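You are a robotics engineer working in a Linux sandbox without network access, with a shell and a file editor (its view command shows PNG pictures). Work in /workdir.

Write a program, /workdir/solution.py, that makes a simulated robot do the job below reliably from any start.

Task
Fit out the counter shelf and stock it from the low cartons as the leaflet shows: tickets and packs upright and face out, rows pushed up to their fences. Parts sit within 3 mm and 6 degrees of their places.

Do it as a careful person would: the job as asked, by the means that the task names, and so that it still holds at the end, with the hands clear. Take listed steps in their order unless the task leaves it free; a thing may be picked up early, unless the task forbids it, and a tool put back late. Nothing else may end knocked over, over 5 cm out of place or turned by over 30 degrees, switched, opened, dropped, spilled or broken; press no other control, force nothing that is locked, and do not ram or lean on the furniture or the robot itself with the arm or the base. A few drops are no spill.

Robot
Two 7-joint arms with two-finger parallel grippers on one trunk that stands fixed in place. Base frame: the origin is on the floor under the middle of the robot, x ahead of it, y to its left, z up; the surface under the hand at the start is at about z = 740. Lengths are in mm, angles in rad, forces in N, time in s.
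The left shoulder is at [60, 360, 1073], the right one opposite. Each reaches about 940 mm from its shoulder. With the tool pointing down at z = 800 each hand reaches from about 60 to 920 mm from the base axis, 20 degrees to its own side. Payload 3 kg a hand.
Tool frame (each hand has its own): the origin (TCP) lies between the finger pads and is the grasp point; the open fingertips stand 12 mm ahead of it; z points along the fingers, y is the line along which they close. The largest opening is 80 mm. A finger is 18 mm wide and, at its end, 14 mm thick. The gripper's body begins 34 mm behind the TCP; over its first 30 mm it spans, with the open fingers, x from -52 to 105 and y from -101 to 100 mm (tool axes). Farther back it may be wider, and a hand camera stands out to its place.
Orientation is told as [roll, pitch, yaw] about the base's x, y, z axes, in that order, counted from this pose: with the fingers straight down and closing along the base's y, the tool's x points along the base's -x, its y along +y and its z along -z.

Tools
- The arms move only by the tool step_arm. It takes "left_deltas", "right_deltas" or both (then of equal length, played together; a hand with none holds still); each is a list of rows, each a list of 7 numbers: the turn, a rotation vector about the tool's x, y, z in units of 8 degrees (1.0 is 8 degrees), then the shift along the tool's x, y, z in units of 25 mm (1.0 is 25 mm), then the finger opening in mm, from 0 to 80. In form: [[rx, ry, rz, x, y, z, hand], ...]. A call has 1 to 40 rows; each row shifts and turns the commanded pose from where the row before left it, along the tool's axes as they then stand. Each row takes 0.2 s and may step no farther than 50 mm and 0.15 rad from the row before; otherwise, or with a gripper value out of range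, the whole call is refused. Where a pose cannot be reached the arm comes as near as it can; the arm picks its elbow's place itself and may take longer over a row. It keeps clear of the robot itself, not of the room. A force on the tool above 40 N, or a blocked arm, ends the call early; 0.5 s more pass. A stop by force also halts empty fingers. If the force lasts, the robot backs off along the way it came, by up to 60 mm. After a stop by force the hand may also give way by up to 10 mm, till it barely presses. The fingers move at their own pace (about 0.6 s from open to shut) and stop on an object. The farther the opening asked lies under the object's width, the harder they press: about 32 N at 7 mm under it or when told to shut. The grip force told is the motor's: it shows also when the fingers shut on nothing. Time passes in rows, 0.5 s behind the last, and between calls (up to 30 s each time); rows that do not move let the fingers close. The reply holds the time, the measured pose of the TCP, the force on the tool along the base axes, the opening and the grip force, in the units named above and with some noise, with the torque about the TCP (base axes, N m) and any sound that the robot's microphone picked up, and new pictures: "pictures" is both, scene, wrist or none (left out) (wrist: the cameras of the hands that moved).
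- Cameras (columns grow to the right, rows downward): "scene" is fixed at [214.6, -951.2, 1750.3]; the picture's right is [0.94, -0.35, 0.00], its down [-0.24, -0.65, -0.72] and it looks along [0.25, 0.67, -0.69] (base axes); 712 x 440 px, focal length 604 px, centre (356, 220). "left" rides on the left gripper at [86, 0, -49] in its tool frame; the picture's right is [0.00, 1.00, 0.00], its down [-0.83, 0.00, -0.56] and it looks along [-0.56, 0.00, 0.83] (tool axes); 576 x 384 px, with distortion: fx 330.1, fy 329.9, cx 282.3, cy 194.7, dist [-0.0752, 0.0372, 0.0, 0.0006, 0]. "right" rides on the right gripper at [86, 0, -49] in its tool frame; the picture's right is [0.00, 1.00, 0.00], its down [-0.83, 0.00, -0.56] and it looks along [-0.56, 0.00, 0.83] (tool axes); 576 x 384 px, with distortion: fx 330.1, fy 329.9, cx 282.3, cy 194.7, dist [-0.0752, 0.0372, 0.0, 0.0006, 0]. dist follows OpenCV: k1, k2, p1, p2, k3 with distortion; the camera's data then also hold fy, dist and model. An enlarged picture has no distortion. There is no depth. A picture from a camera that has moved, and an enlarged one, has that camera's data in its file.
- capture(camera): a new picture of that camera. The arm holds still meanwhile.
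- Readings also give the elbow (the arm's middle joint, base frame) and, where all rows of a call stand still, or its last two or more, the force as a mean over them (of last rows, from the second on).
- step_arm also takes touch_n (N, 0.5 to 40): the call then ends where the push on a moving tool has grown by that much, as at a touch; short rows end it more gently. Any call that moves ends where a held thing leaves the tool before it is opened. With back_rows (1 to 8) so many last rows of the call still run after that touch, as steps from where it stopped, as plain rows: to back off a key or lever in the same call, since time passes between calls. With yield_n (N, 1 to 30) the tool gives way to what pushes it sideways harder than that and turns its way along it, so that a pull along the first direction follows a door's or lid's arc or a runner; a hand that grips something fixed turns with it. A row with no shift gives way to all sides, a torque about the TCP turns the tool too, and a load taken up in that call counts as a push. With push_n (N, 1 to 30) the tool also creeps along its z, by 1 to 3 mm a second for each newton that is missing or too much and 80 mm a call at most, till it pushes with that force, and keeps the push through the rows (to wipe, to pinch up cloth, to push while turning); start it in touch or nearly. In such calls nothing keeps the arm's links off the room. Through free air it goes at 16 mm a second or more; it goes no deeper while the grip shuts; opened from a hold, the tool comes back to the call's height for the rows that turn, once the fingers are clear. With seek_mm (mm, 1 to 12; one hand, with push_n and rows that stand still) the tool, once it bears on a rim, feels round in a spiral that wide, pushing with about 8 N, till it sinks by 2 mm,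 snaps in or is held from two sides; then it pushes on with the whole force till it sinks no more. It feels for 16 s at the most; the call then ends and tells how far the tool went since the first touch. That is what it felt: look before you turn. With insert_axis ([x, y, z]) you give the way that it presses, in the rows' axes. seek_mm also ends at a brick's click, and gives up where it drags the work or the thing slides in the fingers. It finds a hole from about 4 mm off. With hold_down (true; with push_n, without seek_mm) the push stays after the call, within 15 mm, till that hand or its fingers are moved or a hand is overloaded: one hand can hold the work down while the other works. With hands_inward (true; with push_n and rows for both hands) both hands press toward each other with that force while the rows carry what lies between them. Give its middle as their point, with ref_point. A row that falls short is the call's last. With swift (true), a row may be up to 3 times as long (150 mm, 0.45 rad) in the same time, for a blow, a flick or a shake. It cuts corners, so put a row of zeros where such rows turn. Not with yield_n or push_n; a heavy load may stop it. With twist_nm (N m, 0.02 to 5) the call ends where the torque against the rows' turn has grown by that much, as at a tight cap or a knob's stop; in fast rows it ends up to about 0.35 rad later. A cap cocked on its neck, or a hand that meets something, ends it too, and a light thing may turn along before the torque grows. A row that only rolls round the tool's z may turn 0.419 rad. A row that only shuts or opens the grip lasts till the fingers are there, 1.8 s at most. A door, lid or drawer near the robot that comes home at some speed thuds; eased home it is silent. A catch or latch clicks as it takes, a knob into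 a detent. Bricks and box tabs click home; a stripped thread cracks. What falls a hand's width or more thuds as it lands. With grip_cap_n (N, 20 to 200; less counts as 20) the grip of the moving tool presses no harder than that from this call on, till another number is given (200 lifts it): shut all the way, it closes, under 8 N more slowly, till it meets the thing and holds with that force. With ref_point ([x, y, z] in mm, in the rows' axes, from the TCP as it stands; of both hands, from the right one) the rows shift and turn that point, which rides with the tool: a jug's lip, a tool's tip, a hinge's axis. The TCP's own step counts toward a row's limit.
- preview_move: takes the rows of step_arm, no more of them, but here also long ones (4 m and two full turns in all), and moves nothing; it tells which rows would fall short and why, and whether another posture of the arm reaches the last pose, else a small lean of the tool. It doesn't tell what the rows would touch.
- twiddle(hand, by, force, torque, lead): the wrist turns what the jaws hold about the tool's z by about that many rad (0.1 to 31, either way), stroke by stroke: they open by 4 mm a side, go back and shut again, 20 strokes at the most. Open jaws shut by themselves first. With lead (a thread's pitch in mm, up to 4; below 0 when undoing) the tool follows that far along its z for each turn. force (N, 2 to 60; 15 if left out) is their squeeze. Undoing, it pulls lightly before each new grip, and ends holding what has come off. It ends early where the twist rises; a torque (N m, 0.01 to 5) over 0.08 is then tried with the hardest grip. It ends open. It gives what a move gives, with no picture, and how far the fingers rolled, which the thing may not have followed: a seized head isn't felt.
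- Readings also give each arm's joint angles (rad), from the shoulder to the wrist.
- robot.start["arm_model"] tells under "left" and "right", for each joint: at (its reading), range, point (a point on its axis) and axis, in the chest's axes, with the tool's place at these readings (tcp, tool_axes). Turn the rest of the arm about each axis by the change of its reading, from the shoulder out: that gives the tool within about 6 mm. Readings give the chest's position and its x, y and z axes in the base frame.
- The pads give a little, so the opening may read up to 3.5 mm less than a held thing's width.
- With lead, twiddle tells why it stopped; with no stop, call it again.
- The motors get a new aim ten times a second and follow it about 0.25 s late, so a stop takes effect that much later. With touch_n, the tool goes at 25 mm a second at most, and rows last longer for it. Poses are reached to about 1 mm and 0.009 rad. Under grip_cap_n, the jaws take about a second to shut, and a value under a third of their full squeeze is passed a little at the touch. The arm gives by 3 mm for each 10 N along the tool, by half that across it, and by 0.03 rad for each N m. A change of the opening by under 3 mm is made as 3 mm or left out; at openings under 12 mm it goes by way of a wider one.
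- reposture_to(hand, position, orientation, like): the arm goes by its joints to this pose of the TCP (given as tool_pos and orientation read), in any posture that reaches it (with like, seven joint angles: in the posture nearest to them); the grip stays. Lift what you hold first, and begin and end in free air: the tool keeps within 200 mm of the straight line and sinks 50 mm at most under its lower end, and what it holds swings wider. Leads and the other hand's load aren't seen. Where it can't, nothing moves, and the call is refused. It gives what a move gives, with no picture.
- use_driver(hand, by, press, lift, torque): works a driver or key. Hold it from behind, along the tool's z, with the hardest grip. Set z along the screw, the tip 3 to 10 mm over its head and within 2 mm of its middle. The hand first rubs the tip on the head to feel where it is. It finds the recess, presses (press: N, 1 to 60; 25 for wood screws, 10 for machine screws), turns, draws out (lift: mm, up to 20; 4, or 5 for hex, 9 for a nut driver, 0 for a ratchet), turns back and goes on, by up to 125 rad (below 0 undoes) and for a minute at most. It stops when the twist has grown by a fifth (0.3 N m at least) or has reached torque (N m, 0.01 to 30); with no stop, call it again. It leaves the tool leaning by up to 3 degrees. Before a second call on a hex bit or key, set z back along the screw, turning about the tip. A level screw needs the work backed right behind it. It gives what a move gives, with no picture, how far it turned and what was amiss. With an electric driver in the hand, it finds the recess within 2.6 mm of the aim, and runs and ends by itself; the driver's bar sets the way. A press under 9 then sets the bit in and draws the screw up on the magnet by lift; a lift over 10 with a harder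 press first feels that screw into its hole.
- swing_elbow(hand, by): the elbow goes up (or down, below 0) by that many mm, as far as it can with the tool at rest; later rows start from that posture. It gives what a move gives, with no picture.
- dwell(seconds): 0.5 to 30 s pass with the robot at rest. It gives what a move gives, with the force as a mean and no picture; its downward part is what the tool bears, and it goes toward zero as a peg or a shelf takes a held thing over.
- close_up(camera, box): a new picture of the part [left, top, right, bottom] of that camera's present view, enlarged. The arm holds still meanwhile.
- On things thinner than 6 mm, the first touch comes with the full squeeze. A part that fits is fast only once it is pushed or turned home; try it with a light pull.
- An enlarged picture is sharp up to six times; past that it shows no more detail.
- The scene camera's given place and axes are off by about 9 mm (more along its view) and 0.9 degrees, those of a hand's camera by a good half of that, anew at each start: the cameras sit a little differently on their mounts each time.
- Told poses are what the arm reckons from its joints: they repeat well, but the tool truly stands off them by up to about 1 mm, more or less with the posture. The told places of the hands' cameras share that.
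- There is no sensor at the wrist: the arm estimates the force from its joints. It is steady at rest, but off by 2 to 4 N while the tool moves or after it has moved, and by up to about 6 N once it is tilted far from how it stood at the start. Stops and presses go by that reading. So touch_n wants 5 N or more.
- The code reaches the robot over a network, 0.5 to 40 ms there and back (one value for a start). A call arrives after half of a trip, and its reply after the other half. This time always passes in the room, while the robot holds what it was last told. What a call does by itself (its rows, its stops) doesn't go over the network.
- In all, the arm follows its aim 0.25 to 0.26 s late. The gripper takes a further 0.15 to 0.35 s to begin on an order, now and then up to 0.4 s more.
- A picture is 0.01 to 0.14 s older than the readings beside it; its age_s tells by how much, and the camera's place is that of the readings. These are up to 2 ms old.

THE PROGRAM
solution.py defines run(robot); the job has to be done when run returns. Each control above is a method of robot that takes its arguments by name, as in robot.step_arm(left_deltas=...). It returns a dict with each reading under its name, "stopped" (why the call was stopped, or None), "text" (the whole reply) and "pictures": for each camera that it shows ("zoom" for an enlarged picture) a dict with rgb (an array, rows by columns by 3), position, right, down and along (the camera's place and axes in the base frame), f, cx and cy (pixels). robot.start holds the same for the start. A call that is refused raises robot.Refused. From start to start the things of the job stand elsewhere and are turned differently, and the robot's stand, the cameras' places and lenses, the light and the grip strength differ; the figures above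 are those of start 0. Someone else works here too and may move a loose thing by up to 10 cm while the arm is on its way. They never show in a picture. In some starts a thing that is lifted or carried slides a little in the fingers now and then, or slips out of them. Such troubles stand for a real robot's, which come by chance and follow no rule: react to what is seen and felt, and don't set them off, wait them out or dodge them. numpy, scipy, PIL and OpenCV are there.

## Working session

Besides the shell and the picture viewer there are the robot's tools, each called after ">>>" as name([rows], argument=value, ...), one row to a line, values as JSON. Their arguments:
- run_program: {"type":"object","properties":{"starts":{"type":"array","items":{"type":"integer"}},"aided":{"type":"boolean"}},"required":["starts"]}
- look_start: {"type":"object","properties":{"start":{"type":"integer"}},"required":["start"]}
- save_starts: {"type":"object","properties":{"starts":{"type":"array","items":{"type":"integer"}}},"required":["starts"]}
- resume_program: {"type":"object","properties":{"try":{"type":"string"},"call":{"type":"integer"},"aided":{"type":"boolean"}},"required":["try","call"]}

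Start 0 reads:
clock: 0.0
left_tool_pos: [547.9, 299.9, 1033.2]
left_orientation: [0.0, 0.0, 0.002]
left_contact_force: [0.0, 0.0, 0.0]
left_wrist_torque: [0.0, 0.0, 0.0]
left_grip_width: 79.9
left_grip_force: 0.1
left_joint angles: [0.063, -0.122, 0.059, 2.314, 0.009, 0.949, 0.117]
left_elbow: [103.0, 352.2, 1397.0]
right_tool_pos: [499.9, -176.5, 1088.5]
right_orientation: [0.0, -0.002, 0.001]
right_contact_force: [0.0, 0.0, 0.0]
right_wrist_torque: [0.0, 0.0, 0.0]
right_grip_width: 79.9
right_grip_force: 0.0
right_joint angles: [0.26, -0.229, 0.127, 2.278, 0.033, 1.089, 0.368]
right_elbow: [65.1, -348.0, 1399.0]
chest position: [-0.0, -0.1, 1072.8]
chest axes: [[1.0, 0.0004, 0.0], [-0.0004, 1.0, 0.0], [0.0, 0.0, 1.0]]
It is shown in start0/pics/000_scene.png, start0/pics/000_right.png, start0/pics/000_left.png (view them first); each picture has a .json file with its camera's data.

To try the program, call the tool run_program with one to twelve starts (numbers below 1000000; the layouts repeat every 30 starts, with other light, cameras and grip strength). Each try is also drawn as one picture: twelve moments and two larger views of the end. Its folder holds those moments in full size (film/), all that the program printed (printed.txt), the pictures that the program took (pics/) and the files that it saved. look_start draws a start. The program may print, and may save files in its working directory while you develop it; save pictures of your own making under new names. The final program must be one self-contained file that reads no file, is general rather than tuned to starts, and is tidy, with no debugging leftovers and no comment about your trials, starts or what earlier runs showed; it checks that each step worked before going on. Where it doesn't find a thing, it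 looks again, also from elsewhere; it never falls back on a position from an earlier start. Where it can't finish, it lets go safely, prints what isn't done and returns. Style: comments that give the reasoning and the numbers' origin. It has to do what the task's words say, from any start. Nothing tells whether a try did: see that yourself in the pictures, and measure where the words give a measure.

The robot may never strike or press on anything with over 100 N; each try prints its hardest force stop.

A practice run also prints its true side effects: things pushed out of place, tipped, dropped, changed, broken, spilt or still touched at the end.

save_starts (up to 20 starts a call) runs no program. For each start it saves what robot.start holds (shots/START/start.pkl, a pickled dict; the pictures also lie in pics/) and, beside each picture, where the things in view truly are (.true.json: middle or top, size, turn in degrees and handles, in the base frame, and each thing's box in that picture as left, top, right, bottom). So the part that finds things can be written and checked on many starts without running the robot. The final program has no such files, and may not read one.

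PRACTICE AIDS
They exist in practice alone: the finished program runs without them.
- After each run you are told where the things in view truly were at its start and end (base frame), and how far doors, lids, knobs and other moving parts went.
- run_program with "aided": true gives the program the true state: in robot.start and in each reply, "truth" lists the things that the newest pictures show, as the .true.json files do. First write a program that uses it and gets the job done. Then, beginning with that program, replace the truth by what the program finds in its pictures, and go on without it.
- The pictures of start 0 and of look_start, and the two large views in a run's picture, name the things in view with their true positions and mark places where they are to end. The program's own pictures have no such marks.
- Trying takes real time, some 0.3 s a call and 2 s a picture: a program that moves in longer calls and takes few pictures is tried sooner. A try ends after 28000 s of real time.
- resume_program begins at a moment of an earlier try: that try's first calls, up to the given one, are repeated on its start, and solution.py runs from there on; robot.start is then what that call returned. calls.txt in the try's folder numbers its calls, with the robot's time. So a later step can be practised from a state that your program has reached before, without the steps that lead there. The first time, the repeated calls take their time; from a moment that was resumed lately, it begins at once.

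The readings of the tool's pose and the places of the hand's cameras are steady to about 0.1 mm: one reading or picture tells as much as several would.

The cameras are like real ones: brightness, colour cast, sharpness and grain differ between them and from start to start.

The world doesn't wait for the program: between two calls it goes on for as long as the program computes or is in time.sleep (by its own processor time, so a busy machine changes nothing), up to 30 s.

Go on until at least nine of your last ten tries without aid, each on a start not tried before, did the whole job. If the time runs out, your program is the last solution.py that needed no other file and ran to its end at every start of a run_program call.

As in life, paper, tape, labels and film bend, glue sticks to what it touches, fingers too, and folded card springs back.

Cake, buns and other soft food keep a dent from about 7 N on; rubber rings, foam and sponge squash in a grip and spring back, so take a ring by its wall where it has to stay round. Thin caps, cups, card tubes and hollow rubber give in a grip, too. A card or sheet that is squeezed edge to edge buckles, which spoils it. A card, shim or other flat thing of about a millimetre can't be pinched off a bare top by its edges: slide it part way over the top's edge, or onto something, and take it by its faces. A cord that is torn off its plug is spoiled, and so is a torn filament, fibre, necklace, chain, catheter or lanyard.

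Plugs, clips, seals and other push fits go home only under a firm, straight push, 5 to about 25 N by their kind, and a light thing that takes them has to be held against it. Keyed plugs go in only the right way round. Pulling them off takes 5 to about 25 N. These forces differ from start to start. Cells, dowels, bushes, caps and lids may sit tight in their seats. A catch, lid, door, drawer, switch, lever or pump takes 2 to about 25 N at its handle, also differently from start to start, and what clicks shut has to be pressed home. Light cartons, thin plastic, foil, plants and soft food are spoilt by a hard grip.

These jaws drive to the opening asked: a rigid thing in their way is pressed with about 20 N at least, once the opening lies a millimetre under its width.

```bash
cd /workdir; ls -laR . | head -50; cat start0/pics/*.json; nproc; free -g
```

```text
.:
total 16
drwxr-xr-x  4 agent agent 4096 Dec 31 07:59 .
drwxr-xr-x 22 root  root  4096 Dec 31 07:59 ..
drwxr-xr-x  2 agent agent 4096 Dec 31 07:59 pics
drwxr-xr-x  3 agent agent 4096 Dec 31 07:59 start0

./pics:
total 8
drwxr-xr-x 2 agent agent 4096 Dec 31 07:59 .
drwxr-xr-x 4 agent agent 4096 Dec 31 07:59 ..

./start0:
total 12
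drwxr-xr-x 3 agent agent 4096 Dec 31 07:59 .
drwxr-xr-x 4 agent agent 4096 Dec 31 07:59 ..
drwxr-xr-x 2 agent agent 4096 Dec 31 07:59 pics

./start0/pics:
total 1180
drwxr-xr-x 2 agent agent   4096 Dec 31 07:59 .
drwxr-xr-x 3 agent agent   4096 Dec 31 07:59 ..
-rw-r--r-- 1 agent agent    269 Jan  1  1970 000_left.json
-rw-r--r-- 1 agent agent 338095 Jan  1  1970 000_left.png
-rw-r--r-- 1 agent agent    269 Jan  1  1970 000_right.json
-rw-r--r-- 1 agent agent 369250 Jan  1  1970 000_right.png
-rw-r--r-- 1 agent agent    196 Jan  1  1970 000_scene.json
-rw-r--r-- 1 agent agent 473151 Jan  1  1970 000_scene.png
{"position": [462.4, 300.9, 1082.8], "right": [-0.0017, 1.0, -0.0003], "down": [0.8287, 0.0016, 0.5597], "along": [0.5597, 0.0007, -0.8287], "f": 330.1, "cx": 282.3, "cy": 194.7, "fy": 329.9, "dist": [-0.0752, 0.0372, 0.0, 0.0006, 0], "model": "radial", "age_s": 0.025}{"position": [414.6, -176.4, 1137.0], "right": [-0.0016, 1.0, 0.0003], "down": [0.8278, 0.0012, 0.5611], "along": [0.5611, 0.0011, -0.8278], "f": 330.1, "cx": 282.3, "cy": 194.7, "fy": 329.9, "dist": [-0.0752, 0.0372, 0.0, 0.0006, 0], "model": "radial", "age_s": 0.049}{"position": [214.6, -951.2, 1750.3], "right": [0.9368, -0.3498, 0.0], "down": [-0.2427, -0.6499, -0.7202], "along": [0.252, 0.6747, -0.6938], "f": 604.4, "cx": 356.0, "cy": 220.0, "age_s": 0.106}2
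               total        used        free      shared  buff/cache   available
Mem:               3           0           3           0           0           3
Swap:              0           0           0
```

View /workdir/start0/pics/000_scene.png

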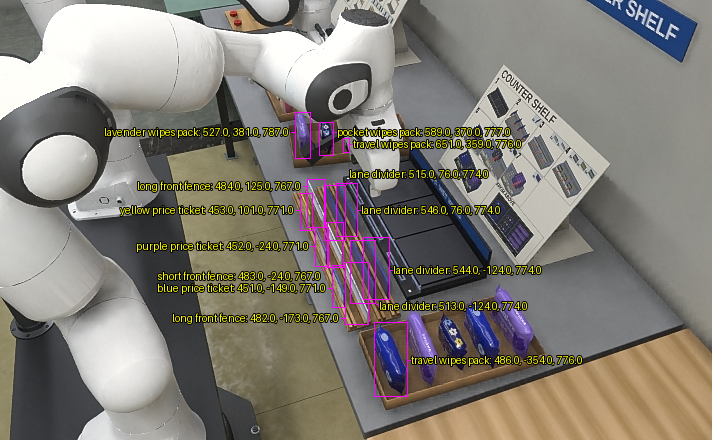

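View /workdir/start0/pics/000_right.png

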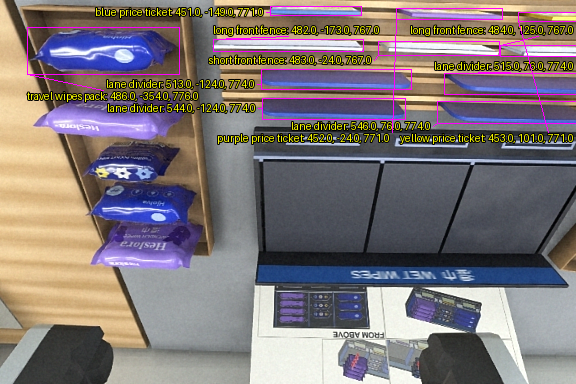

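View /workdir/start0/pics/000_left.png

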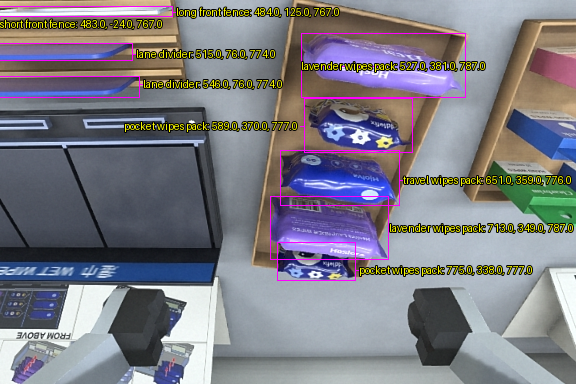

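>>> save_starts(starts=[0,1,2,3,4,5,6,7,8,9,10,11,12,13,14,15,16,17,18,19])

```text
shots/0: start.pkl, pics/000_scene.true.json, pics/000_right.true.json, pics/000_left.true.json
shots/1: start.pkl, pics/000_scene.true.json, pics/000_right.true.json, pics/000_left.true.json
shots/2: start.pkl, pics/000_scene.true.json, pics/000_right.true.json, pics/000_left.true.json
shots/3: start.pkl, pics/000_scene.true.json, pics/000_right.true.json, pics/000_left.true.json
shots/4: start.pkl, pics/000_scene.true.json, pics/000_right.true.json, pics/000_left.true.json
shots/5: start.pkl, pics/000_scene.true.json, pics/000_right.true.json, pics/000_left.true.json
shots/6: start.pkl, pics/000_scene.true.json, pics/000_right.true.json, pics/000_left.true.json
shots/7: start.pkl, pics/000_scene.true.json, pics/000_right.true.json, pics/000_left.true.json
shots/8: start.pkl, pics/000_scene.true.json, pics/000_right.true.json, pics/000_left.true.json
shots/9: start.pkl, pics/000_scene.true.json, pics/000_right.true.json, pics/000_left.true.json
shots/10: start.pkl, pics/000_scene.true.json, pics/000_right.true.json, pics/000_left.true.json
shots/11: start.pkl, pics/000_scene.true.json, pics/000_right.true.json, pics/000_left.true.json
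shots/12: start.pkl, pics/000_scene.true.json, pics/000_right.true.json, pics/000_left.true.json
shots/13: start.pkl, pics/000_scene.true.json, pics/000_right.true.json, pics/000_left.true.json
shots/14: start.pkl, pics/000_scene.true.json, pics/000_right.true.json, pics/000_left.true.json
shots/15: start.pkl, pics/000_scene.true.json, pics/000_right.true.json, pics/000_left.true.json
shots/16: start.pkl, pics/000_scene.true.json, pics/000_right.true.json, pics/000_left.true.json
shots/17: start.pkl, pics/000_scene.true.json, pics/000_right.true.json, pics/000_left.true.json
shots/18: start.pkl, pics/000_scene.true.json, pics/000_right.true.json, pics/000_left.true.json
shots/19: start.pkl, pics/000_scene.true.json, pics/000_right.true.json, pics/000_left.true.json
```

>>> look_start(start=1)

```text
clock: 0.0
left_tool_pos: [608.7, 204.1, 1123.3]
left_orientation: [0.0, 0.0, 0.0]
left_contact_force: [0.0, 0.0, 0.0]
left_wrist_torque: [0.0, 0.0, 0.0]
left_grip_width: 80.0
left_grip_force: 0.1
left_joint angles: [0.195, 0.035, 0.082, 1.888, -0.003, 1.218, 0.279]
left_elbow: [150.0, 335.1, 1385.9]
right_tool_pos: [488.2, -287.4, 1063.8]
right_orientation: [0.0, 0.0, 0.0]
right_contact_force: [0.0, 0.0, 0.0]
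right_wrist_torque: [0.0, 0.0, 0.0]
right_grip_width: 80.0
right_grip_force: 0.1
right_joint angles: [0.079, -0.333, 0.084, 2.445, 0.033, 1.028, 0.141]
right_elbow: [33.9, -354.9, 1399.0]
chest position: [-0.1, -0.0, 1073.2]
chest axes: [[1.0, 0.0, 0.0], [0.0, 1.0, 0.0], [0.0, 0.0, 1.0]]
pictures: runs/002_start1/pics/000_scene.png, runs/002_start1/pics/000_right.png, runs/002_start1/pics/000_left.png
```

```bash
cd /workdir; cat shots/0/pics/000_scene.true.json; echo; echo; cat shots/0/pics/000_left.true.json; echo; python3 -c "
import pickle
d=pickle.load(open('shots/0/start.pkl','rb'))
for k,v in d.items():
    if k=='pictures':
        for c,p in v.items(): print(c,{kk:(vv if kk!='rgb' else vv.shape) for kk,vv in p.items()})
    else: print(k,v)
"; python3 -c "import cv2,scipy,numpy,PIL;print(cv2.__version__,scipy.__version__,numpy.__version__,PIL.__version__)"; python3 --version; pip list 2>/dev/null
```

```text
{"time_s": 0.0, "things": [{"name": "lane divider", "centre": [515.0, 76.0, 774.0], "size": [149.0, 4.0, 56.0], "yaw": -90.0, "tilt": 0, "foot_top_z": [746.0, 802.0], "box": [324, 185, 345, 240]}, {"name": "lane divider", "centre": [513.0, -124.0, 774.0], "size": [149.0, 4.0, 56.0], "yaw": -90.0, "tilt": 0, "foot_top_z": [746.0, 802.0], "box": [350, 240, 375, 303]}, {"name": "lane divider", "centre": [546.0, 76.0, 774.0], "size": [149.0, 4.0, 56.0], "yaw": -90.0, "tilt": 0, "foot_top_z": [746.0, 802.0], "box": [336, 183, 357, 236]}, {"name": "lane divider", "centre": [544.0, -124.0, 774.0], "size": [149.0, 4.0, 56.0], "yaw": -90.0, "tilt": 0, "foot_top_z": [746.0, 802.0], "box": [363, 237, 389, 299]}, {"name": "long front fence", "centre": [484.0, 125.0, 767.0], "size": [142.0, 3.0, 43.0], "yaw": -90.0, "tilt": 0, "foot_top_z": [746.0, 789.0], "box": [307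, 179, 325, 227]}, {"name": "blue price ticket", "centre": [451.0, -149.0, 771.0], "size": [80.0, 3.0, 51.0], "yaw": -90.0, "tilt": 0, "foot_top_z": [746.0, 797.0], "box": [332, 265, 345, 307]}, {"name": "short front fence", "centre": [483.0, -24.0, 767.0], "size": [106.0, 3.0, 43.0], "yaw": -90.0, "tilt": 0, "foot_top_z": [746.0, 789.0], "box": [327, 222, 343, 267]}, {"name": "yellow price ticket", "centre": [453.0, 101.0, 771.0], "size": [80.0, 3.0, 51.0], "yaw": -90.0, "tilt": 0, "foot_top_z": [746.0, 797.0], "box": [300, 193, 312, 230]}, {"name": "long front fence", "centre": [482.0, -173.0, 767.0], "size": [142.0, 3.0, 43.0], "yaw": -90.0, "tilt": 0, "foot_top_z": [746.0, 789.0], "box": [345, 262, 368, 324]}, {"name": "purple price ticket", "centre": [452.0, -24.0, 771.0], "size": [80.0, 3.0, 51.0], "yaw": -90.0, "tilt": 0, "foot_top_z": [746.0, 797.0], "box": [315, 227, 328, 266]}, {"name": "lavender wipes pack", "centre": [527.0, 381.0, 787.0], "size": [136.0, 30.0, 86.0], "yaw": -98.0, "tilt": 0, "foot_top_z": [744.0, 830.0], "box": [295, 112, 310, 158]}, {"name": "pocket wipes pack", "centre": [589.0, 370.0, 777.0], "size": [100.0, 34.0, 66.0], "yaw": -102.0, "tilt": 0, "foot_top_z": [744.0, 810.0], "box": [319, 122, 333, 155]}, {"name": "travel wipes pack", "centre": [651.0, 359.0, 776.0], "size": [130.0, 36.0, 64.0], "yaw": -99.0, "tilt": 0, "foot_top_z": [744.0, 808.0], "box": [343, 138, 349, 152]}, {"name": "lavender wipes pack", "centre": [713.0, 349.0, 787.0], "size": [136.0, 30.0, 86.0], "yaw": 79.0, "tilt": 0, "foot_top_z": [744.0, 830.0]}, {"name": "pocket wipes pack", "centre": [775.0, 338.0, 777.0], "size": [100.0, 34.0, 66.0], "yaw": -98.0, "tilt": 0, "foot_top_z": [744.0, 810.0]}, {"name": "travel wipes pack", "centre": [486.0, -354.0, 776.0], "size":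 [130.0, 36.0, 64.0], "yaw": -90.0, "tilt": 0, "foot_top_z": [744.0, 808.0], "box": [374, 322, 407, 396]}]}

{"time_s": 0.0, "things": [{"name": "lane divider", "centre": [515.0, 76.0, 774.0], "size": [149.0, 4.0, 56.0], "yaw": -90.0, "tilt": 0, "foot_top_z": [746.0, 802.0], "box": [-12, 43, 132, 60]}, {"name": "lane divider", "centre": [513.0, -124.0, 774.0], "size": [149.0, 4.0, 56.0], "yaw": -90.0, "tilt": 0, "foot_top_z": [746.0, 802.0]}, {"name": "lane divider", "centre": [546.0, 76.0, 774.0], "size": [149.0, 4.0, 56.0], "yaw": -90.0, "tilt": 0, "foot_top_z": [746.0, 802.0], "box": [-12, 76, 139, 97]}, {"name": "lane divider", "centre": [544.0, -124.0, 774.0], "size": [149.0, 4.0, 56.0], "yaw": -90.0, "tilt": 0, "foot_top_z": [746.0, 802.0]}, {"name": "long front fence", "centre": [484.0, 125.0, 767.0], "size": [142.0, 3.0, 43.0], "yaw": -90.0, "tilt": 0, "foot_top_z": [746.0, 789.0], "box": [-12, 6, 172, 16]}, {"name": "blue price ticket", "centre": [451.0, -149.0, 771.0], "size": [80.0, 3.0, 51.0], "yaw": -90.0, "tilt": 0, "foot_top_z": [746.0, 797.0]}, {"name": "short front fence", "centre": [483.0, -24.0, 767.0], "size": [106.0, 3.0, 43.0], "yaw": -90.0, "tilt": 0, "foot_top_z": [746.0, 789.0], "box": [-12, 8, -5, 12]}, {"name": "yellow price ticket", "centre": [453.0, 101.0, 771.0], "size": [80.0, 3.0, 51.0], "yaw": -90.0, "tilt": 0, "foot_top_z": [746.0, 797.0]}, {"name": "long front fence", "centre": [482.0, -173.0, 767.0], "size": [142.0, 3.0, 43.0], "yaw": -90.0, "tilt": 0, "foot_top_z": [746.0, 789.0]}, {"name": "purple price ticket", "centre": [452.0, -24.0, 771.0], "size": [80.0, 3.0, 51.0], "yaw": -90.0, "tilt": 0, "foot_top_z": [746.0, 797.0]}, {"name": "lavender wipes pack", "centre": [527.0, 381.0, 787.0], "size": [136.0, 30.0, 86.0], "yaw": -98.0, "tilt":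 0, "foot_top_z": [744.0, 830.0], "box": [301, 33, 465, 97]}, {"name": "pocket wipes pack", "centre": [589.0, 370.0, 777.0], "size": [100.0, 34.0, 66.0], "yaw": -102.0, "tilt": 0, "foot_top_z": [744.0, 810.0], "box": [304, 98, 412, 152]}, {"name": "travel wipes pack", "centre": [651.0, 359.0, 776.0], "size": [130.0, 36.0, 64.0], "yaw": -99.0, "tilt": 0, "foot_top_z": [744.0, 808.0], "box": [280, 150, 399, 205]}, {"name": "lavender wipes pack", "centre": [713.0, 349.0, 787.0], "size": [136.0, 30.0, 86.0], "yaw": 79.0, "tilt": 0, "foot_top_z": [744.0, 830.0], "box": [270, 196, 388, 259]}, {"name": "pocket wipes pack", "centre": [775.0, 338.0, 777.0], "size": [100.0, 34.0, 66.0], "yaw": -98.0, "tilt": 0, "foot_top_z": [744.0, 810.0], "box": [277, 242, 355, 280]}, {"name": "travel wipes pack", "centre": [486.0, -354.0, 776.0], "size": [130.0, 36.0, 64.0], "yaw": -90.0, "tilt": 0, "foot_top_z": [744.0, 808.0]}]}
stopped None
text clock: 0.0
left_tool_pos: [547.9, 299.9, 1033.2]
left_orientation: [0.0, 0.0, 0.002]
left_contact_force: [0.0, 0.0, 0.0]
left_wrist_torque: [0.0, 0.0, 0.0]
left_grip_width: 79.9
left_grip_force: 0.1
left_joint angles: [0.063, -0.122, 0.059, 2.314, 0.009, 0.949, 0.117]
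left_elbow: [103.0, 352.2, 1397.0]
right_tool_pos: [499.9, -176.5, 1088.5]
right_orientation: [0.0, -0.002, 0.001]
right_contact_force: [0.0, 0.0, 0.0]
right_wrist_torque: [0.0, 0.0, 0.0]
right_grip_width: 79.9
right_grip_force: 0.0
right_joint angles: [0.26, -0.229, 0.127, 2.278, 0.033, 1.089, 0.368]
right_elbow: [65.1, -348.0, 1399.0]
chest position: [-0.0, -0.1, 1072.8]
chest axes: [[1.0, 0.0004, 0.0], [-0.0004, 1.0, 0.0], [0.0, 0.0, 1.0]]
clock 0.0
left_tool_pos [547.9, 299.9, 1033.2]
left_orientation [0.0, 0.0, 0.002]
left_contact_force [0.0, 0.0, 0.0]
left_wrist_torque [0.0, 0.0, 0.0]
left_grip_width 79.9
left_grip_force 0.1
left_joint angles [0.063, -0.122, 0.059, 2.314, 0.009, 0.949, 0.117]
left_elbow [103.0, 352.2, 1397.0]
right_tool_pos [499.9, -176.5, 1088.5]
right_orientation [0.0, -0.002, 0.001]
right_contact_force [0.0, 0.0, 0.0]
right_wrist_torque [0.0, 0.0, 0.0]
right_grip_width 79.9
right_grip_force 0.0
right_joint angles [0.26, -0.229, 0.127, 2.278, 0.033, 1.089, 0.368]
right_elbow [65.1, -348.0, 1399.0]
chest position [-0.0, -0.1, 1072.8]
chest axes [[1.0, 0.0004, 0.0], [-0.0004, 1.0, 0.0], [0.0, 0.0, 1.0]]
scene {'position': array([ 214.6, -951.2, 1750.3]), 'right': array([ 0.9368, -0.3498,  0.    ]), 'down': array([-0.2427, -0.6499, -0.7202]), 'along': array([ 0.252 ,  0.6747, -0.6938]), 'f': 604.4, 'cx': 356.0, 'cy': 220.0, 'age_s': 0.106, 'rgb': (440, 712, 3)}
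right {'position': array([ 414.6, -176.4, 1137. ]), 'right': array([-1.6e-03,  1.0e+00,  3.0e-04]), 'down': array([0.8278, 0.0012, 0.5611]), 'along': array([ 0.5611,  0.0011, -0.8278]), 'f': 330.1, 'cx': 282.3, 'cy': 194.7, 'fy': 329.9, 'dist': array([-0.0752,  0.0372,  0.    ,  0.0006,  0.    ]), 'model': 'radial', 'age_s': 0.049, 'rgb': (384, 576, 3)}
left {'position': array([ 462.4,  300.9, 1082.8]), 'right': array([-1.7e-03,  1.0e+00, -3.0e-04]), 'down': array([0.8287, 0.0016, 0.5597]), 'along': array([ 5.597e-01,  7.000e-04, -8.287e-01]), 'f': 330.1, 'cx': 282.3, 'cy': 194.7, 'fy': 329.9, 'dist': array([-0.0752,  0.0372,  0.    ,  0.0006,  0.    ]), 'model': 'radial', 'age_s': 0.025, 'rgb': (384, 576, 3)}
arm_model {'left': {'at': [0.06266, -0.122, 0.05917, 2.31378, 0.0089, 0.95016, 0.11694], 'range': [[-2.86234, 2.86234], [-1.72788, 1.72788], [-2.86234, 2.86234], [0.10472, 3.03687], [-2.86234, 2.86234], [-0.57596, 3.12414], [-3.64774, 2.07694]], 'point': [[60.0, 360.0, 0.0], [60.0, 360.0, 0.0], [21.6, 362.4, 313.7], [102.9, 352.4, 323.7], [460.7, 310.0, 167.3], [460.7, 310.0, 167.3], [548.0, 299.8, 60.2]], 'axis': [[0.0, 0.0, -1.0], [0.0626, 0.998, 0.0], [0.1214, -0.0076, -0.9926], [0.121, 0.9926, 0.0072], [-0.8077, 0.0942, 0.582], [0.1159, 0.9933, 0.0], [0.0005, -0.0001, 1.0]], 'slides': [False, False, False, False, False, False, False], 'tcp': [548.0, 299.8, -39.8], 'tool_axes': [[-1.0, -0.0007, 0.0005], [-0.0007, 1.0, 0.0001], [-0.0005, 0.0001, -1.0]]}, 'right': {'at': [0.26058, -0.22829, 0.12689, 2.27731, 0.03229, 1.08961, 0.36844], 'range': [[-2.86234, 2.86234], [-1.72788, 1.72788], [-2.86234, 2.86234], [0.10472, 3.03687], [-2.86234, 2.86234], [-0.57596, 3.12414], [-3.64774, 2.07694]], 'point': [[60.0, -360.0, 0.0], [60.0, -360.0, 0.0], [-9.1, -378.4, 307.8],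 [65.2, -347.8, 326.3], [417.5, -208.6, 222.3], [417.5, -208.6, 222.3], [499.7, -176.8, 115.4]], 'axis': [[0.0, 0.0, 1.0], [-0.2576, 0.9662, 0.0], [-0.2187, -0.0583, 0.9741], [-0.3746, 0.9267, -0.0286], [0.8273, 0.3202, -0.4615], [-0.3609, 0.9326, 0.0001], [0.0013, 0.0006, -1.0]], 'slides': [False, False, False, False, False, False, False], 'tcp': [499.8, -176.8, 15.4], 'tool_axes': [[-1.0, -0.0007, -0.0013], [-0.0007, 1.0, 0.0006], [0.0013, 0.0006, -1.0]]}}
4.12.0 1.16.1 2.3.5 12.3.0
Python 3.13.15
```

View /workdir/runs/002_start1/pics/000_scene.png

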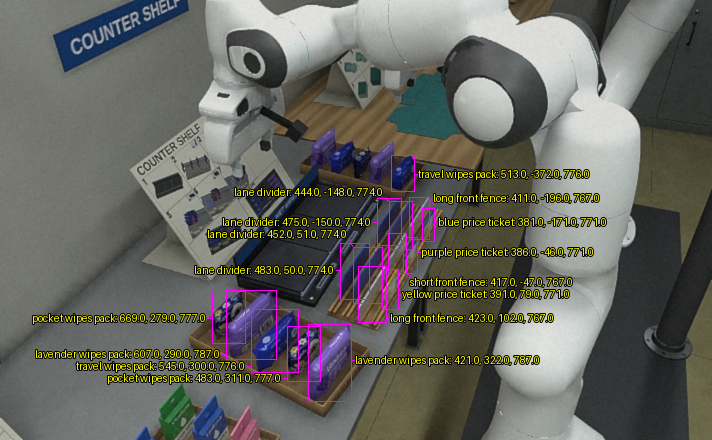

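>>> save_starts(starts=[20,21,22,23,24,25,26,27,28,29])

```text
shots/20: start.pkl, pics/000_scene.true.json, pics/000_right.true.json, pics/000_left.true.json
shots/21: start.pkl, pics/000_scene.true.json, pics/000_right.true.json, pics/000_left.true.json
shots/22: start.pkl, pics/000_scene.true.json, pics/000_right.true.json, pics/000_left.true.json
shots/23: start.pkl, pics/000_scene.true.json, pics/000_right.true.json, pics/000_left.true.json
shots/24: start.pkl, pics/000_scene.true.json, pics/000_right.true.json, pics/000_left.true.json
shots/25: start.pkl, pics/000_scene.true.json, pics/000_right.true.json, pics/000_left.true.json
shots/26: start.pkl, pics/000_scene.true.json, pics/000_right.true.json, pics/000_left.true.json
shots/27: start.pkl, pics/000_scene.true.json, pics/000_right.true.json, pics/000_left.true.json
shots/28: start.pkl, pics/000_scene.true.json, pics/000_right.true.json, pics/000_left.true.json
shots/29: start.pkl, pics/000_scene.true.json, pics/000_right.true.json, pics/000_left.true.json
```

```bash
cd /workdir; mkdir -p dev view; cat > dev/mont.py <<'E'
import pickle,numpy as np,cv2,json
for cam in ['scene']:
  for g in range(3):
    ims=[]
    for s in range(g*10,g*10+10):
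        d=pickle.load(open(f'shots/{s}/start.pkl','rb'))
        im=d['pictures'][cam]['rgb'][:,:,::-1].copy()
        cv2.putText(im,str(s),(10,30),0,1,(0,255,255),2)
        ims.append(im)
    ims+= [np.zeros_like(im)]*2
    M=np.vstack([np.hstack(ims[i:i+3]) for i in range(0,12,3)])
    cv2.imwrite(f'view/m_{cam}{g}.jpg',M)
for s in range(30):
    d=pickle.load(open(f'shots/{s}/start.pkl','rb'))
    t=json.load(open(f'shots/{s}/pics/000_scene.true.json'))['things']
    print('==',s,len(t),d['left_tool_pos'],d['right_tool_pos'],d['chest position'],d['pictures']['scene']['position'],d['pictures']['left']['f'])
    print('   ',' | '.join(f"{x['name'][:6]} {x['centre'][0]:.0f},{x['centre'][1]:.0f},{x['centre'][2]:.0f} y{x['yaw']:.0f}" for x in t))
E
python3 dev/mont.py
```

```text
== 0 16 [547.9, 299.9, 1033.2] [499.9, -176.5, 1088.5] [-0.0, -0.1, 1072.8] [ 214.6 -951.2 1750.3] 330.1
    lane d 515,76,774 y-90 | lane d 513,-124,774 y-90 | lane d 546,76,774 y-90 | lane d 544,-124,774 y-90 | long f 484,125,767 y-90 | blue p 451,-149,771 y-90 | short  483,-24,767 y-90 | yellow 453,101,771 y-90 | long f 482,-173,767 y-90 | purple 452,-24,771 y-90 | lavend 527,381,787 y-98 | pocket 589,370,777 y-102 | travel 651,359,776 y-99 | lavend 713,349,787 y79 | pocket 775,338,777 y-98 | travel 486,-354,776 y-90
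== 1 16 [608.7, 204.1, 1123.3] [488.2, -287.4, 1063.8] [-0.1, -0.0, 1073.2] [  79.2 1011.3 1667.9] 330.1
    lane d 452,51,774 y-92 | lane d 444,-148,774 y-92 | lane d 483,50,774 y-92 | lane d 475,-150,774 y-92 | long f 423,102,767 y-92 | blue p 381,-171,771 y-92 | short  417,-47,767 y-92 | yellow 391,79,771 y-92 | long f 411,-196,767 y-92 | purple 386,-46,771 y-92 | lavend 421,322,787 y-98 | pocket 483,311,777 y-102 | travel 545,300,776 y-99 | lavend 607,290,787 y79 | pocket 669,279,777 y-98 | travel 513,-372,776 y-95
== 2 16 [357.9, 379.1, 1045.3] [409.7, -31.6, 1079.2] [-0.1, 0.0, 1072.9] [ 282.6 -573.9 1508.1] 330.1
    lane d 396,257,774 y-90 | lane d 394,57,774 y-90 | lane d 427,257,774 y-90 | lane d 425,57,774 y-90 | long f 365,307,767 y-90 | blue p 332,33,771 y-90 | short  364,158,767 y-90 | yellow 334,283,771 y-90 | long f 363,9,767 y-90 | purple 333,158,771 y-90 | lavend 422,498,787 y-80 | pocket 485,507,777 y-84 | travel 547,516,776 y-81 | lavend 609,525,787 y97 | pocket 672,534,777 y-80 | travel 421,-189,776 y-87
== 3 16 [490.5, 361.3, 1083.8] [514.9, -106.9, 1024.3] [-0.0, -0.0, 1072.9] [ 145.2 1387.8 2032.8] 330.1
    lane d 413,200,774 y-90 | lane d 413,0,774 y-90 | lane d 444,200,774 y-90 | lane d 444,0,774 y-90 | long f 382,249,767 y-90 | blue p 351,-25,771 y-90 | short  382,100,767 y-90 | yellow 351,225,771 y-90 | long f 382,-49,767 y-90 | purple 351,100,771 y-90 | lavend 432,509,787 y-107 | pocket 492,489,777 y-110 | travel 552,469,776 y-107 | lavend 612,450,787 y71 | pocket 671,430,777 y-106 | travel 402,-243,776 y-84
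== 4 16 [636.0, 246.4, 1055.3] [637.6, -265.7, 1087.3] [0.2, -0.1, 1073.1] [ 209.4  742.2 1500.5] 330.1
    lane d 363,100,774 y-90 | lane d 363,-100,774 y-90 | lane d 394,100,774 y-90 | lane d 394,-100,774 y-90 | long f 332,149,767 y-90 | blue p 301,-125,771 y-90 | short  332,0,767 y-90 | yellow 301,125,771 y-90 | long f 332,-149,767 y-90 | purple 301,0,771 y-90 | lavend 386,331,787 y-76 | pocket 448,344,777 y-79 | travel 509,358,776 y-76 | lavend 571,372,787 y102 | pocket 632,386,777 y-75 | travel 354,-328,776 y-91
== 5 16 [549.4, 361.8, 1105.3] [539.3, -91.2, 1099.4] [-0.1, -0.1, 1072.9] [ 137.1  -73.8 2149.2] 330.1
    lane d 462,161,774 y-91 | lane d 460,-39,774 y-91 | lane d 493,161,774 y-91 | lane d 491,-39,774 y-91 | long f 432,210,767 y-91 | blue p 398,-64,771 y-91 | short  430,61,767 y-91 | yellow 400,186,771 y-91 | long f 429,-88,767 y-91 | purple 399,61,771 y-91 | lavend 410,389,787 y-84 | pocket 473,395,777 y-87 | travel 536,400,776 y-84 | lavend 599,405,787 y94 | pocket 661,410,777 y-83 | lavend 466,-277,787 y-94
== 6 16 [570.5, 364.3, 1066.4] [627.1, -189.9, 1018.6] [-0.0, -0.1, 1073.0] [ 120.8  -81.4 1842.1] 330.1
    lane d 363,164,774 y-91 | lane d 359,-36,774 y-91 | lane d 394,163,774 y-91 | lane d 390,-37,774 y-91 | long f 333,213,767 y-91 | blue p 296,-60,771 y-91 | short  330,65,767 y-91 | yellow 301,190,771 y-91 | long f 327,-84,767 y-91 | purple 299,65,771 y-91 | lavend 423,395,787 y-88 | pocket 486,396,777 y-91 | travel 549,397,776 y-88 | lavend 612,398,787 y90 | pocket 674,399,777 y-87 | travel 323,-278,776 y-93
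== 7 16 [573.2, 398.7, 1084.6] [600.4, -145.8, 1102.9] [0.2, 0.0, 1073.0] [ 174.3  890.7 1443.5] 330.1
    lane d 413,200,774 y-90 | lane d 413,0,774 y-90 | lane d 444,200,774 y-90 | lane d 444,0,774 y-90 | long f 382,249,767 y-90 | blue p 351,-25,771 y-90 | short  382,100,767 y-90 | yellow 351,225,771 y-90 | long f 382,-49,767 y-90 | purple 351,100,771 y-90 | lavend 465,504,787 y-104 | pocket 526,487,777 y-108 | travel 586,470,776 y-105 | lavend 647,453,787 y73 | pocket 708,436,777 y-104 | travel 408,-237,776 y-86
== 8 16 [473.7, 268.7, 1109.3] [537.4, -201.8, 1107.7] [-0.1, -0.2, 1073.1] [ 290.7 -131.6 1876.6] 330.1
    lane d 412,117,774 y-94 | lane d 400,-83,774 y-94 | lane d 443,115,774 y-94 | lane d 431,-85,774 y-94 | long f 384,168,767 y-94 | blue p 336,-104,771 y-94 | short  375,19,767 y-94 | yellow 352,146,771 y-94 | long f 366,-130,767 y-94 | purple 344,21,771 y-94 | lavend 461,412,787 y-89 | pocket 524,412,777 y-92 | travel 587,412,776 y-89 | lavend 650,411,787 y89 | pocket 713,411,777 y-88 | travel 435,-306,776 y-89
== 9 16 [525.5, 273.4, 1102.7] [658.4, -172.6, 1018.5] [0.0, -0.0, 1073.0] [ 342.7 -719.4 1424. ] 330.1
    lane d 463,156,774 y-90 | lane d 462,-44,774 y-90 | lane d 494,156,774 y-90 | lane d 493,-44,774 y-90 | long f 432,206,767 y-90 | blue p 400,-68,771 y-90 | short  432,57,767 y-90 | yellow 401,182,771 y-90 | long f 431,-92,767 y-90 | purple 401,57,771 y-90 | lavend 442,386,787 y-87 | pocket 505,388,777 y-90 | travel 568,390,776 y-87 | lavend 631,392,787 y91 | pocket 694,394,777 y-86 | travel 468,-303,776 y-82
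== 10 16 [544.9, 432.7, 1040.9] [667.2, -118.8, 1031.7] [-0.0, 0.1, 1072.8] [ 129.   144.3 1857. ] 330.1
    lane d 345,155,774 y-90 | lane d 344,-45,774 y-90 | lane d 376,155,774 y-90 | lane d 375,-45,774 y-90 | long f 315,204,767 y-90 | blue p 282,-70,771 y-90 | short  314,55,767 y-90 | yellow 284,180,771 y-90 | long f 313,-94,767 y-90 | purple 283,55,771 y-90 | lavend 327,393,787 y-76 | pocket 389,406,777 y-80 | travel 450,419,776 y-77 | lavend 512,433,787 y101 | pocket 573,446,777 y-76 | travel 332,-290,776 y-92
== 11 16 [400.1, 364.1, 1042.8] [570.8, -114.0, 1080.9] [0.1, 0.1, 1073.0] [-119.4  880.5 1818.9] 330.1
    lane d 517,238,774 y-93 | lane d 507,38,774 y-93 | lane d 548,236,774 y-93 | lane d 538,36,774 y-93 | long f 488,288,767 y-93 | blue p 443,16,771 y-93 | short  481,139,767 y-93 | yellow 456,266,771 y-93 | long f 473,-10,767 y-93 | purple 450,141,771 y-93 | lavend 593,481,787 y-76 | pocket 654,495,777 y-79 | travel 716,508,776 y-76 | lavend 777,522,787 y102 | pocket 838,536,777 y-75 | travel 533,-187,776 y-92
== 12 16 [523.3, 266.2, 1052.9] [609.7, -131.6, 1036.2] [0.0, -0.1, 1073.1] [-136.4 1298.2 1934.8] 330.1
    lane d 469,169,774 y-90 | lane d 469,-31,774 y-90 | lane d 500,169,774 y-90 | lane d 500,-31,774 y-90 | long f 438,218,767 y-90 | blue p 408,-56,771 y-90 | short  438,69,767 y-90 | yellow 407,194,771 y-90 | long f 439,-80,767 y-90 | purple 407,69,771 y-90 | lavend 479,408,787 y-82 | pocket 542,415,777 y-86 | travel 604,422,776 y-83 | lavend 667,428,787 y95 | pocket 730,435,777 y-82 | travel 492,-303,776 y-88
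== 13 16 [466.5, 421.4, 1079.4] [637.5, -36.5, 1090.7] [0.1, 0.0, 1072.8] [ -82.1 1098.9 2200.4] 330.1
    lane d 465,257,774 y-92 | lane d 458,57,774 y-92 | lane d 496,256,774 y-92 | lane d 489,56,774 y-92 | long f 436,307,767 y-92 | blue p 395,34,771 y-92 | short  431,158,767 y-92 | yellow 404,284,771 y-92 | long f 426,9,767 y-92 | purple 400,159,771 y-92 | lavend 455,502,787 y-93 | pocket 518,497,777 y-97 | travel 581,492,776 y-94 | lavend 644,486,787 y84 | pocket 707,481,777 y-93 | lavend 494,-190,787 y-98
== 14 16 [526.4, 407.5, 1062.1] [516.6, -142.9, 1018.6] [-0.2, 0.2, 1073.1] [ 260.1 -194.8 1827.9] 330.1
    lane d 398,170,774 y-92 | lane d 392,-30,774 y-92 | lane d 429,169,774 y-92 | lane d 423,-31,774 y-92 | long f 369,220,767 y-92 | blue p 330,-53,771 y-92 | short  364,71,767 y-92 | yellow 337,197,771 y-92 | long f 360,-78,767 y-92 | purple 333,72,771 y-92 | lavend 366,436,787 y-82 | pocket 428,442,777 y-86 | travel 491,449,776 y-83 | lavend 554,456,787 y95 | pocket 616,462,777 y-82 | travel 417,-250,776 y-89
== 15 16 [385.3, 350.1, 1089.9] [506.4, -119.7, 1042.7] [0.1, 0.0, 1072.9] [-119.8 1135.8 2174.7] 330.1
    lane d 363,200,774 y-90 | lane d 363,0,774 y-90 | lane d 394,200,774 y-90 | lane d 394,0,774 y-90 | long f 332,249,767 y-90 | blue p 301,-25,771 y-90 | short  332,100,767 y-90 | yellow 301,225,771 y-90 | long f 332,-49,767 y-90 | purple 301,100,771 y-90 | lavend 432,421,787 y-84 | pocket 495,426,777 y-87 | travel 557,431,776 y-84 | lavend 620,437,787 y94 | pocket 683,442,777 y-83 | lavend 388,-247,787 y-92
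== 16 16 [529.7, 408.8, 1122.0] [625.9, -106.5, 1077.3] [0.1, -0.1, 1072.9] [ -86.9   16.3 1492.4] 330.1
    lane d 344,145,774 y-86 | lane d 357,-54,774 y-86 | lane d 374,147,774 y-86 | lane d 388,-52,774 y-86 | long f 309,192,767 y-86 | blue p 297,-84,771 y-86 | short  320,43,767 y-86 | yellow 280,166,771 y-86 | long f 330,-105,767 y-86 | purple 289,41,771 y-86 | lavend 341,452,787 y-104 | pocket 402,435,777 y-107 | travel 463,418,776 y-104 | lavend 523,401,787 y74 | pocket 584,384,777 y-103 | travel 304,-281,776 y-89
== 17 16 [480.6, 279.4, 1117.9] [589.3, -141.8, 1053.9] [0.0, -0.2, 1073.1] [-111.9  896.7 2319.4] 330.1
    lane d 464,173,774 y-89 | lane d 467,-27,774 y-89 | lane d 495,173,774 y-89 | lane d 498,-27,774 y-89 | long f 432,221,767 y-89 | short  434,72,767 y-89 | yellow 401,197,771 y-89 | long f 436,-77,767 y-89 | purple 403,72,771 y-89 | lavend 494,404,787 y-82 | pocket 557,411,777 y-86 | travel 619,418,776 y-83 | lavend 682,424,787 y95 | pocket 745,431,777 y-82 | travel 493,-280,776 y-90 | lavend 556,-281,787 y-94
== 18 16 [409.4, 370.6, 1030.8] [409.1, -35.7, 1102.4] [-0.0, 0.2, 1073.0] [ 178.9  851.8 1468.9] 330.1
    lane d 340,195,774 y-91 | lane d 338,-5,774 y-91 | lane d 371,195,774 y-91 | lane d 369,-5,774 y-91 | long f 310,245,767 y-91 | blue p 276,-29,771 y-91 | short  308,96,767 y-91 | yellow 279,221,771 y-91 | long f 306,-53,767 y-91 | purple 277,96,771 y-91 | lavend 367,439,787 y-85 | pocket 429,443,777 y-88 | travel 492,447,776 y-85 | lavend 555,451,787 y93 | pocket 618,455,777 y-84 | travel 359,-244,776 y-85
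== 19 16 [441.2, 372.8, 1027.0] [482.9, -46.1, 1028.5] [0.0, 0.0, 1072.9] [-227.1 1208.2 2044. ] 330.1
    lane d 463,180,774 y-91 | lane d 460,-20,774 y-91 | lane d 494,180,774 y-91 | lane d 491,-20,774 y-91 | long f 433,229,767 y-91 | blue p 398,-44,771 y-91 | short  431,80,767 y-91 | yellow 401,206,771 y-91 | long f 429,-69,767 y-91 | purple 400,81,771 y-91 | lavend 499,493,787 y-99 | pocket 561,482,777 y-103 | travel 623,470,776 y-100 | lavend 685,459,787 y78 | pocket 747,447,777 y-99 | travel 447,-246,776 y-89
== 20 16 [608.7, 227.4, 1058.5] [562.1, -338.0, 1117.2] [0.2, 0.2, 1073.0] [  -81.8 -1029.4  1619.7] 330.1
    lane d 360,32,774 y-90 | lane d 362,-168,774 y-90 | lane d 391,32,774 y-90 | lane d 393,-168,774 y-90 | long f 329,81,767 y-90 | blue p 300,-193,771 y-90 | short  330,-68,767 y-90 | yellow 298,57,771 y-90 | long f 331,-217,767 y-90 | purple 299,-68,771 y-90 | lavend 341,309,787 y-89 | pocket 404,308,777 y-92 | travel 467,308,776 y-89 | lavend 530,307,787 y89 | pocket 593,306,777 y-88 | travel 345,-397,776 y-87
== 21 16 [478.1, 419.6, 1077.4] [480.7, -65.8, 1024.9] [0.1, -0.0, 1073.1] [ 209.3 -709.4 1417.6] 330.1
    lane d 348,201,774 y-90 | lane d 348,1,774 y-90 | lane d 379,200,774 y-90 | lane d 379,0,774 y-90 | long f 317,250,767 y-90 | blue p 285,-24,771 y-90 | short  317,101,767 y-90 | yellow 286,226,771 y-90 | long f 316,-48,767 y-90 | purple 286,101,771 y-90 | lavend 394,435,787 y-81 | pocket 456,444,777 y-84 | travel 518,452,776 y-81 | lavend 581,460,787 y97 | pocket 643,469,777 y-80 | travel 437,-222,776 y-88
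== 22 16 [573.0, 339.0, 1103.4] [575.0, -113.3, 1083.5] [0.0, 0.0, 1073.1] [ 342.1 -634.6 1511.7] 330.1
    lane d 406,193,774 y-87 | lane d 418,-6,774 y-87 | lane d 437,195,774 y-87 | lane d 449,-5,774 y-87 | long f 372,240,767 y-87 | blue p 357,-35,771 y-87 | short  381,92,767 y-87 | yellow 343,215,771 y-87 | long f 390,-57,767 y-87 | purple 350,90,771 y-87 | lavend 476,466,787 y-98 | pocket 538,456,777 y-101 | travel 600,446,776 y-98 | lavend 662,435,787 y80 | pocket 724,425,777 y-97 | travel 378,-263,776 y-88
== 23 16 [528.7, 250.6, 1121.8] [632.1, -208.9, 1072.8] [0.0, 0.1, 1073.1] [  93.2  750.2 1470.3] 330.1
    lane d 446,124,774 y-90 | lane d 445,-76,774 y-90 | lane d 477,124,774 y-90 | lane d 476,-76,774 y-90 | long f 415,174,767 y-90 | blue p 383,-100,771 y-90 | short  415,25,767 y-90 | yellow 384,150,771 y-90 | long f 414,-124,767 y-90 | purple 384,25,771 y-90 | lavend 477,399,787 y-77 | pocket 539,412,777 y-80 | travel 601,424,776 y-77 | lavend 662,437,787 y101 | pocket 724,450,777 y-76 | travel 461,-313,776 y-87
== 24 16 [539.2, 309.3, 1081.7] [652.8, -240.1, 1096.8] [-0.2, 0.1, 1073.0] [ 202.4  -42.9 1875.8] 330.1
    lane d 365,116,774 y-95 | lane d 348,-84,774 y-95 | lane d 396,113,774 y-95 | lane d 379,-86,774 y-95 | long f 338,167,767 y-95 | blue p 284,-103,771 y-95 | short  326,19,767 y-95 | yellow 305,146,771 y-95 | long f 313,-130,767 y-95 | purple 295,21,771 y-95 | lavend 358,370,787 y-92 | pocket 421,366,777 y-96 | travel 483,362,776 y-93 | lavend 546,358,787 y85 | pocket 609,354,777 y-92 | travel 355,-324,776 y-96
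== 25 16 [478.0, 222.2, 1054.6] [613.7, -202.1, 1089.7] [0.1, -0.1, 1073.1] [  41.4 -692.8 1441.1] 330.1
    lane d 458,95,774 y-88 | lane d 465,-104,774 y-88 | lane d 489,97,774 y-88 | lane d 496,-103,774 y-88 | long f 425,143,767 y-88 | blue p 404,-132,771 y-88 | short  431,-6,767 y-88 | yellow 395,118,771 y-88 | long f 436,-154,767 y-88 | purple 400,-7,771 y-88 | lavend 540,329,787 y-88 | pocket 603,329,777 y-92 | travel 666,330,776 y-89 | lavend 729,330,787 y89 | pocket 792,330,777 y-88 | travel 553,-342,776 y-86
== 26 16 [524.5, 255.6, 1078.3] [565.1, -241.2, 1085.3] [0.0, -0.1, 1073.1] [  81.8  718.9 1377.6] 330.1
    lane d 401,102,774 y-90 | lane d 401,-98,774 y-90 | lane d 432,102,774 y-90 | lane d 432,-98,774 y-90 | long f 370,151,767 y-90 | blue p 339,-123,771 y-90 | short  370,2,767 y-90 | yellow 339,127,771 y-90 | long f 370,-147,767 y-90 | purple 339,2,771 y-90 | lavend 366,341,787 y-90 | pocket 429,340,777 y-93 | travel 492,338,776 y-90 | lavend 555,337,787 y88 | pocket 618,336,777 y-89 | travel 390,-330,776 y-87
== 27 16 [415.8, 303.3, 1044.1] [405.9, -60.2, 1089.9] [-0.1, 0.0, 1073.0] [ 250.6 -661.  1523.3] 330.1
    lane d 335,163,774 y-90 | lane d 336,-37,774 y-90 | lane d 366,163,774 y-90 | lane d 367,-37,774 y-90 | long f 304,212,767 y-90 | blue p 275,-62,771 y-90 | short  305,63,767 y-90 | yellow 273,188,771 y-90 | long f 306,-86,767 y-90 | purple 274,63,771 y-90 | lavend 388,399,787 y-89 | pocket 451,399,777 y-92 | travel 514,399,776 y-89 | lavend 577,399,787 y89 | pocket 640,398,777 y-88 | travel 356,-276,776 y-95
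== 28 16 [456.8, 334.2, 1027.5] [634.5, -220.4, 1052.8] [0.1, -0.1, 1073.0] [  74.5 -652.8 1406.6] 330.1
    lane d 418,152,774 y-93 | lane d 406,-48,774 y-93 | lane d 449,150,774 y-93 | lane d 437,-49,774 y-93 | long f 390,203,767 y-93 | blue p 343,-69,771 y-93 | short  381,54,767 y-93 | yellow 357,181,771 y-93 | long f 373,-95,767 y-93 | purple 350,56,771 y-93 | lavend 452,453,787 y-98 | pocket 515,443,777 y-102 | travel 577,433,776 y-99 | lavend 639,422,787 y79 | pocket 701,412,777 y-98 | travel 402,-277,776 y-91
== 29 16 [528.8, 224.0, 1023.0] [556.7, -291.3, 1103.7] [-0.0, -0.1, 1072.9] [ 171.4 -757.2 1478.8] 330.1
    lane d 408,27,774 y-91 | lane d 406,-173,774 y-91 | lane d 439,27,774 y-91 | lane d 437,-173,774 y-91 | long f 378,77,767 y-91 | blue p 344,-197,771 y-91 | short  376,-72,767 y-91 | yellow 346,53,771 y-91 | long f 375,-221,767 y-91 | purple 345,-72,771 y-91 | lavend 442,312,787 y-87 | pocket 505,313,777 y-91 | travel 568,315,776 y-88 | lavend 631,317,787 y90 | pocket 694,318,777 y-87 | travel 388,-409,776 y-85
```

View /workdir/view/m_scene0.jpg

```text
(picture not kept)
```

```bash
cd /workdir; cat > dev/base.py <<'E'
import numpy as np, cv2, pickle
from scipy.spatial.transform import Rotation as Rot
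R0=np.diag([-1.,1.,-1.])
def rpy(r,p,y): return Rot.from_euler('xyz',[r,p,y]).as_matrix()@R0
class Bot:
    def __init__(s,robot):
        s.r=robot; s.last=robot.start; s.n=0
    def pose(s,h):
        return np.array(s.last[h+'_tool_pos'],float), rpy(*s.last[h+'_orientation'])
    def rows(s,h,way,grip,step=45,astep=0.14):
        p,R=s.pose(h); rows=[]
        for q,Q in way:
            q=np.array(q,float)
            rv=Rot.from_matrix(R.T@Q).as_rotvec()
            n=max(1,int(np.ceil(max(np.linalg.norm(q-p)/step,np.linalg.norm(rv)/astep))))
            d=(q-p)/n; dR=Rot.from_rotvec(rv/n).as_matrix()
            for i in range(n):
                rows.append(list(np.degrees(rv/n)/8)+list(R.T@d/25)+[grip]); R=R@dR
            p=q
        return [[float(x) for x in r] for r in rows]
    def go(s,h,q,Q,grip=80,step=45,**k):
        rows=s.rows(h,[(q,Q)],grip,step)
        while rows:
            s.last=s.r.step_arm(**{h+'_deltas':rows[:40]},**k); rows=rows[40:]
            if s.last['stopped']: break
        l=s.last
        print(h,np.round(q,1),'->',l[h+'_tool_pos'],l[h+'_orientation'],'F',l[h+'_contact_force'],'w',l[h+'_grip_width'],l[h+'_grip_force'],'J',l[h+'_joint angles'],l['stopped'],l['clock'])
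        return s.last
    def save(s,name,pic):
        pickle.dump({'pic':pic,'read':{k:v for k,v in s.last.items() if k!='pictures'}},open(name+'.pkl','wb'))
    def cap(s,c,name):
        s.last=s.r.capture(camera=c); s.save(name,s.last['pictures'][c]); return s.last['pictures'][c]
    def zoom(s,c,box,name):
        s.last=s.r.close_up(camera=c,box=box); s.save(name,s.last['pictures']['zoom']); return s.last['pictures']['zoom']
E
cat dev/base.py > solution.py; cat >> solution.py <<'E'
def run(robot):
    b=Bot(robot)
    print(robot.start.get('truth'))
    b.go('right',[640,-24,1060],rpy(0,-0.45,0))
    print(b.last['text'])
    r=robot.capture(camera='right'); print(r.keys(), r['text'])
    r=robot.close_up(camera='right',box=[100,50,300,183]); print(r.keys(), r['text'],{k:(v if k!='rgb' else v.shape) for k,v in r['pictures']['zoom'].items()})
    for i,x in enumerate([70,210,350]):
        for j,y in enumerate([20,130,240]):
            robot.close_up(camera='right',box=[x,y,x+180,y+120])
E
```

```text
(no output)
```

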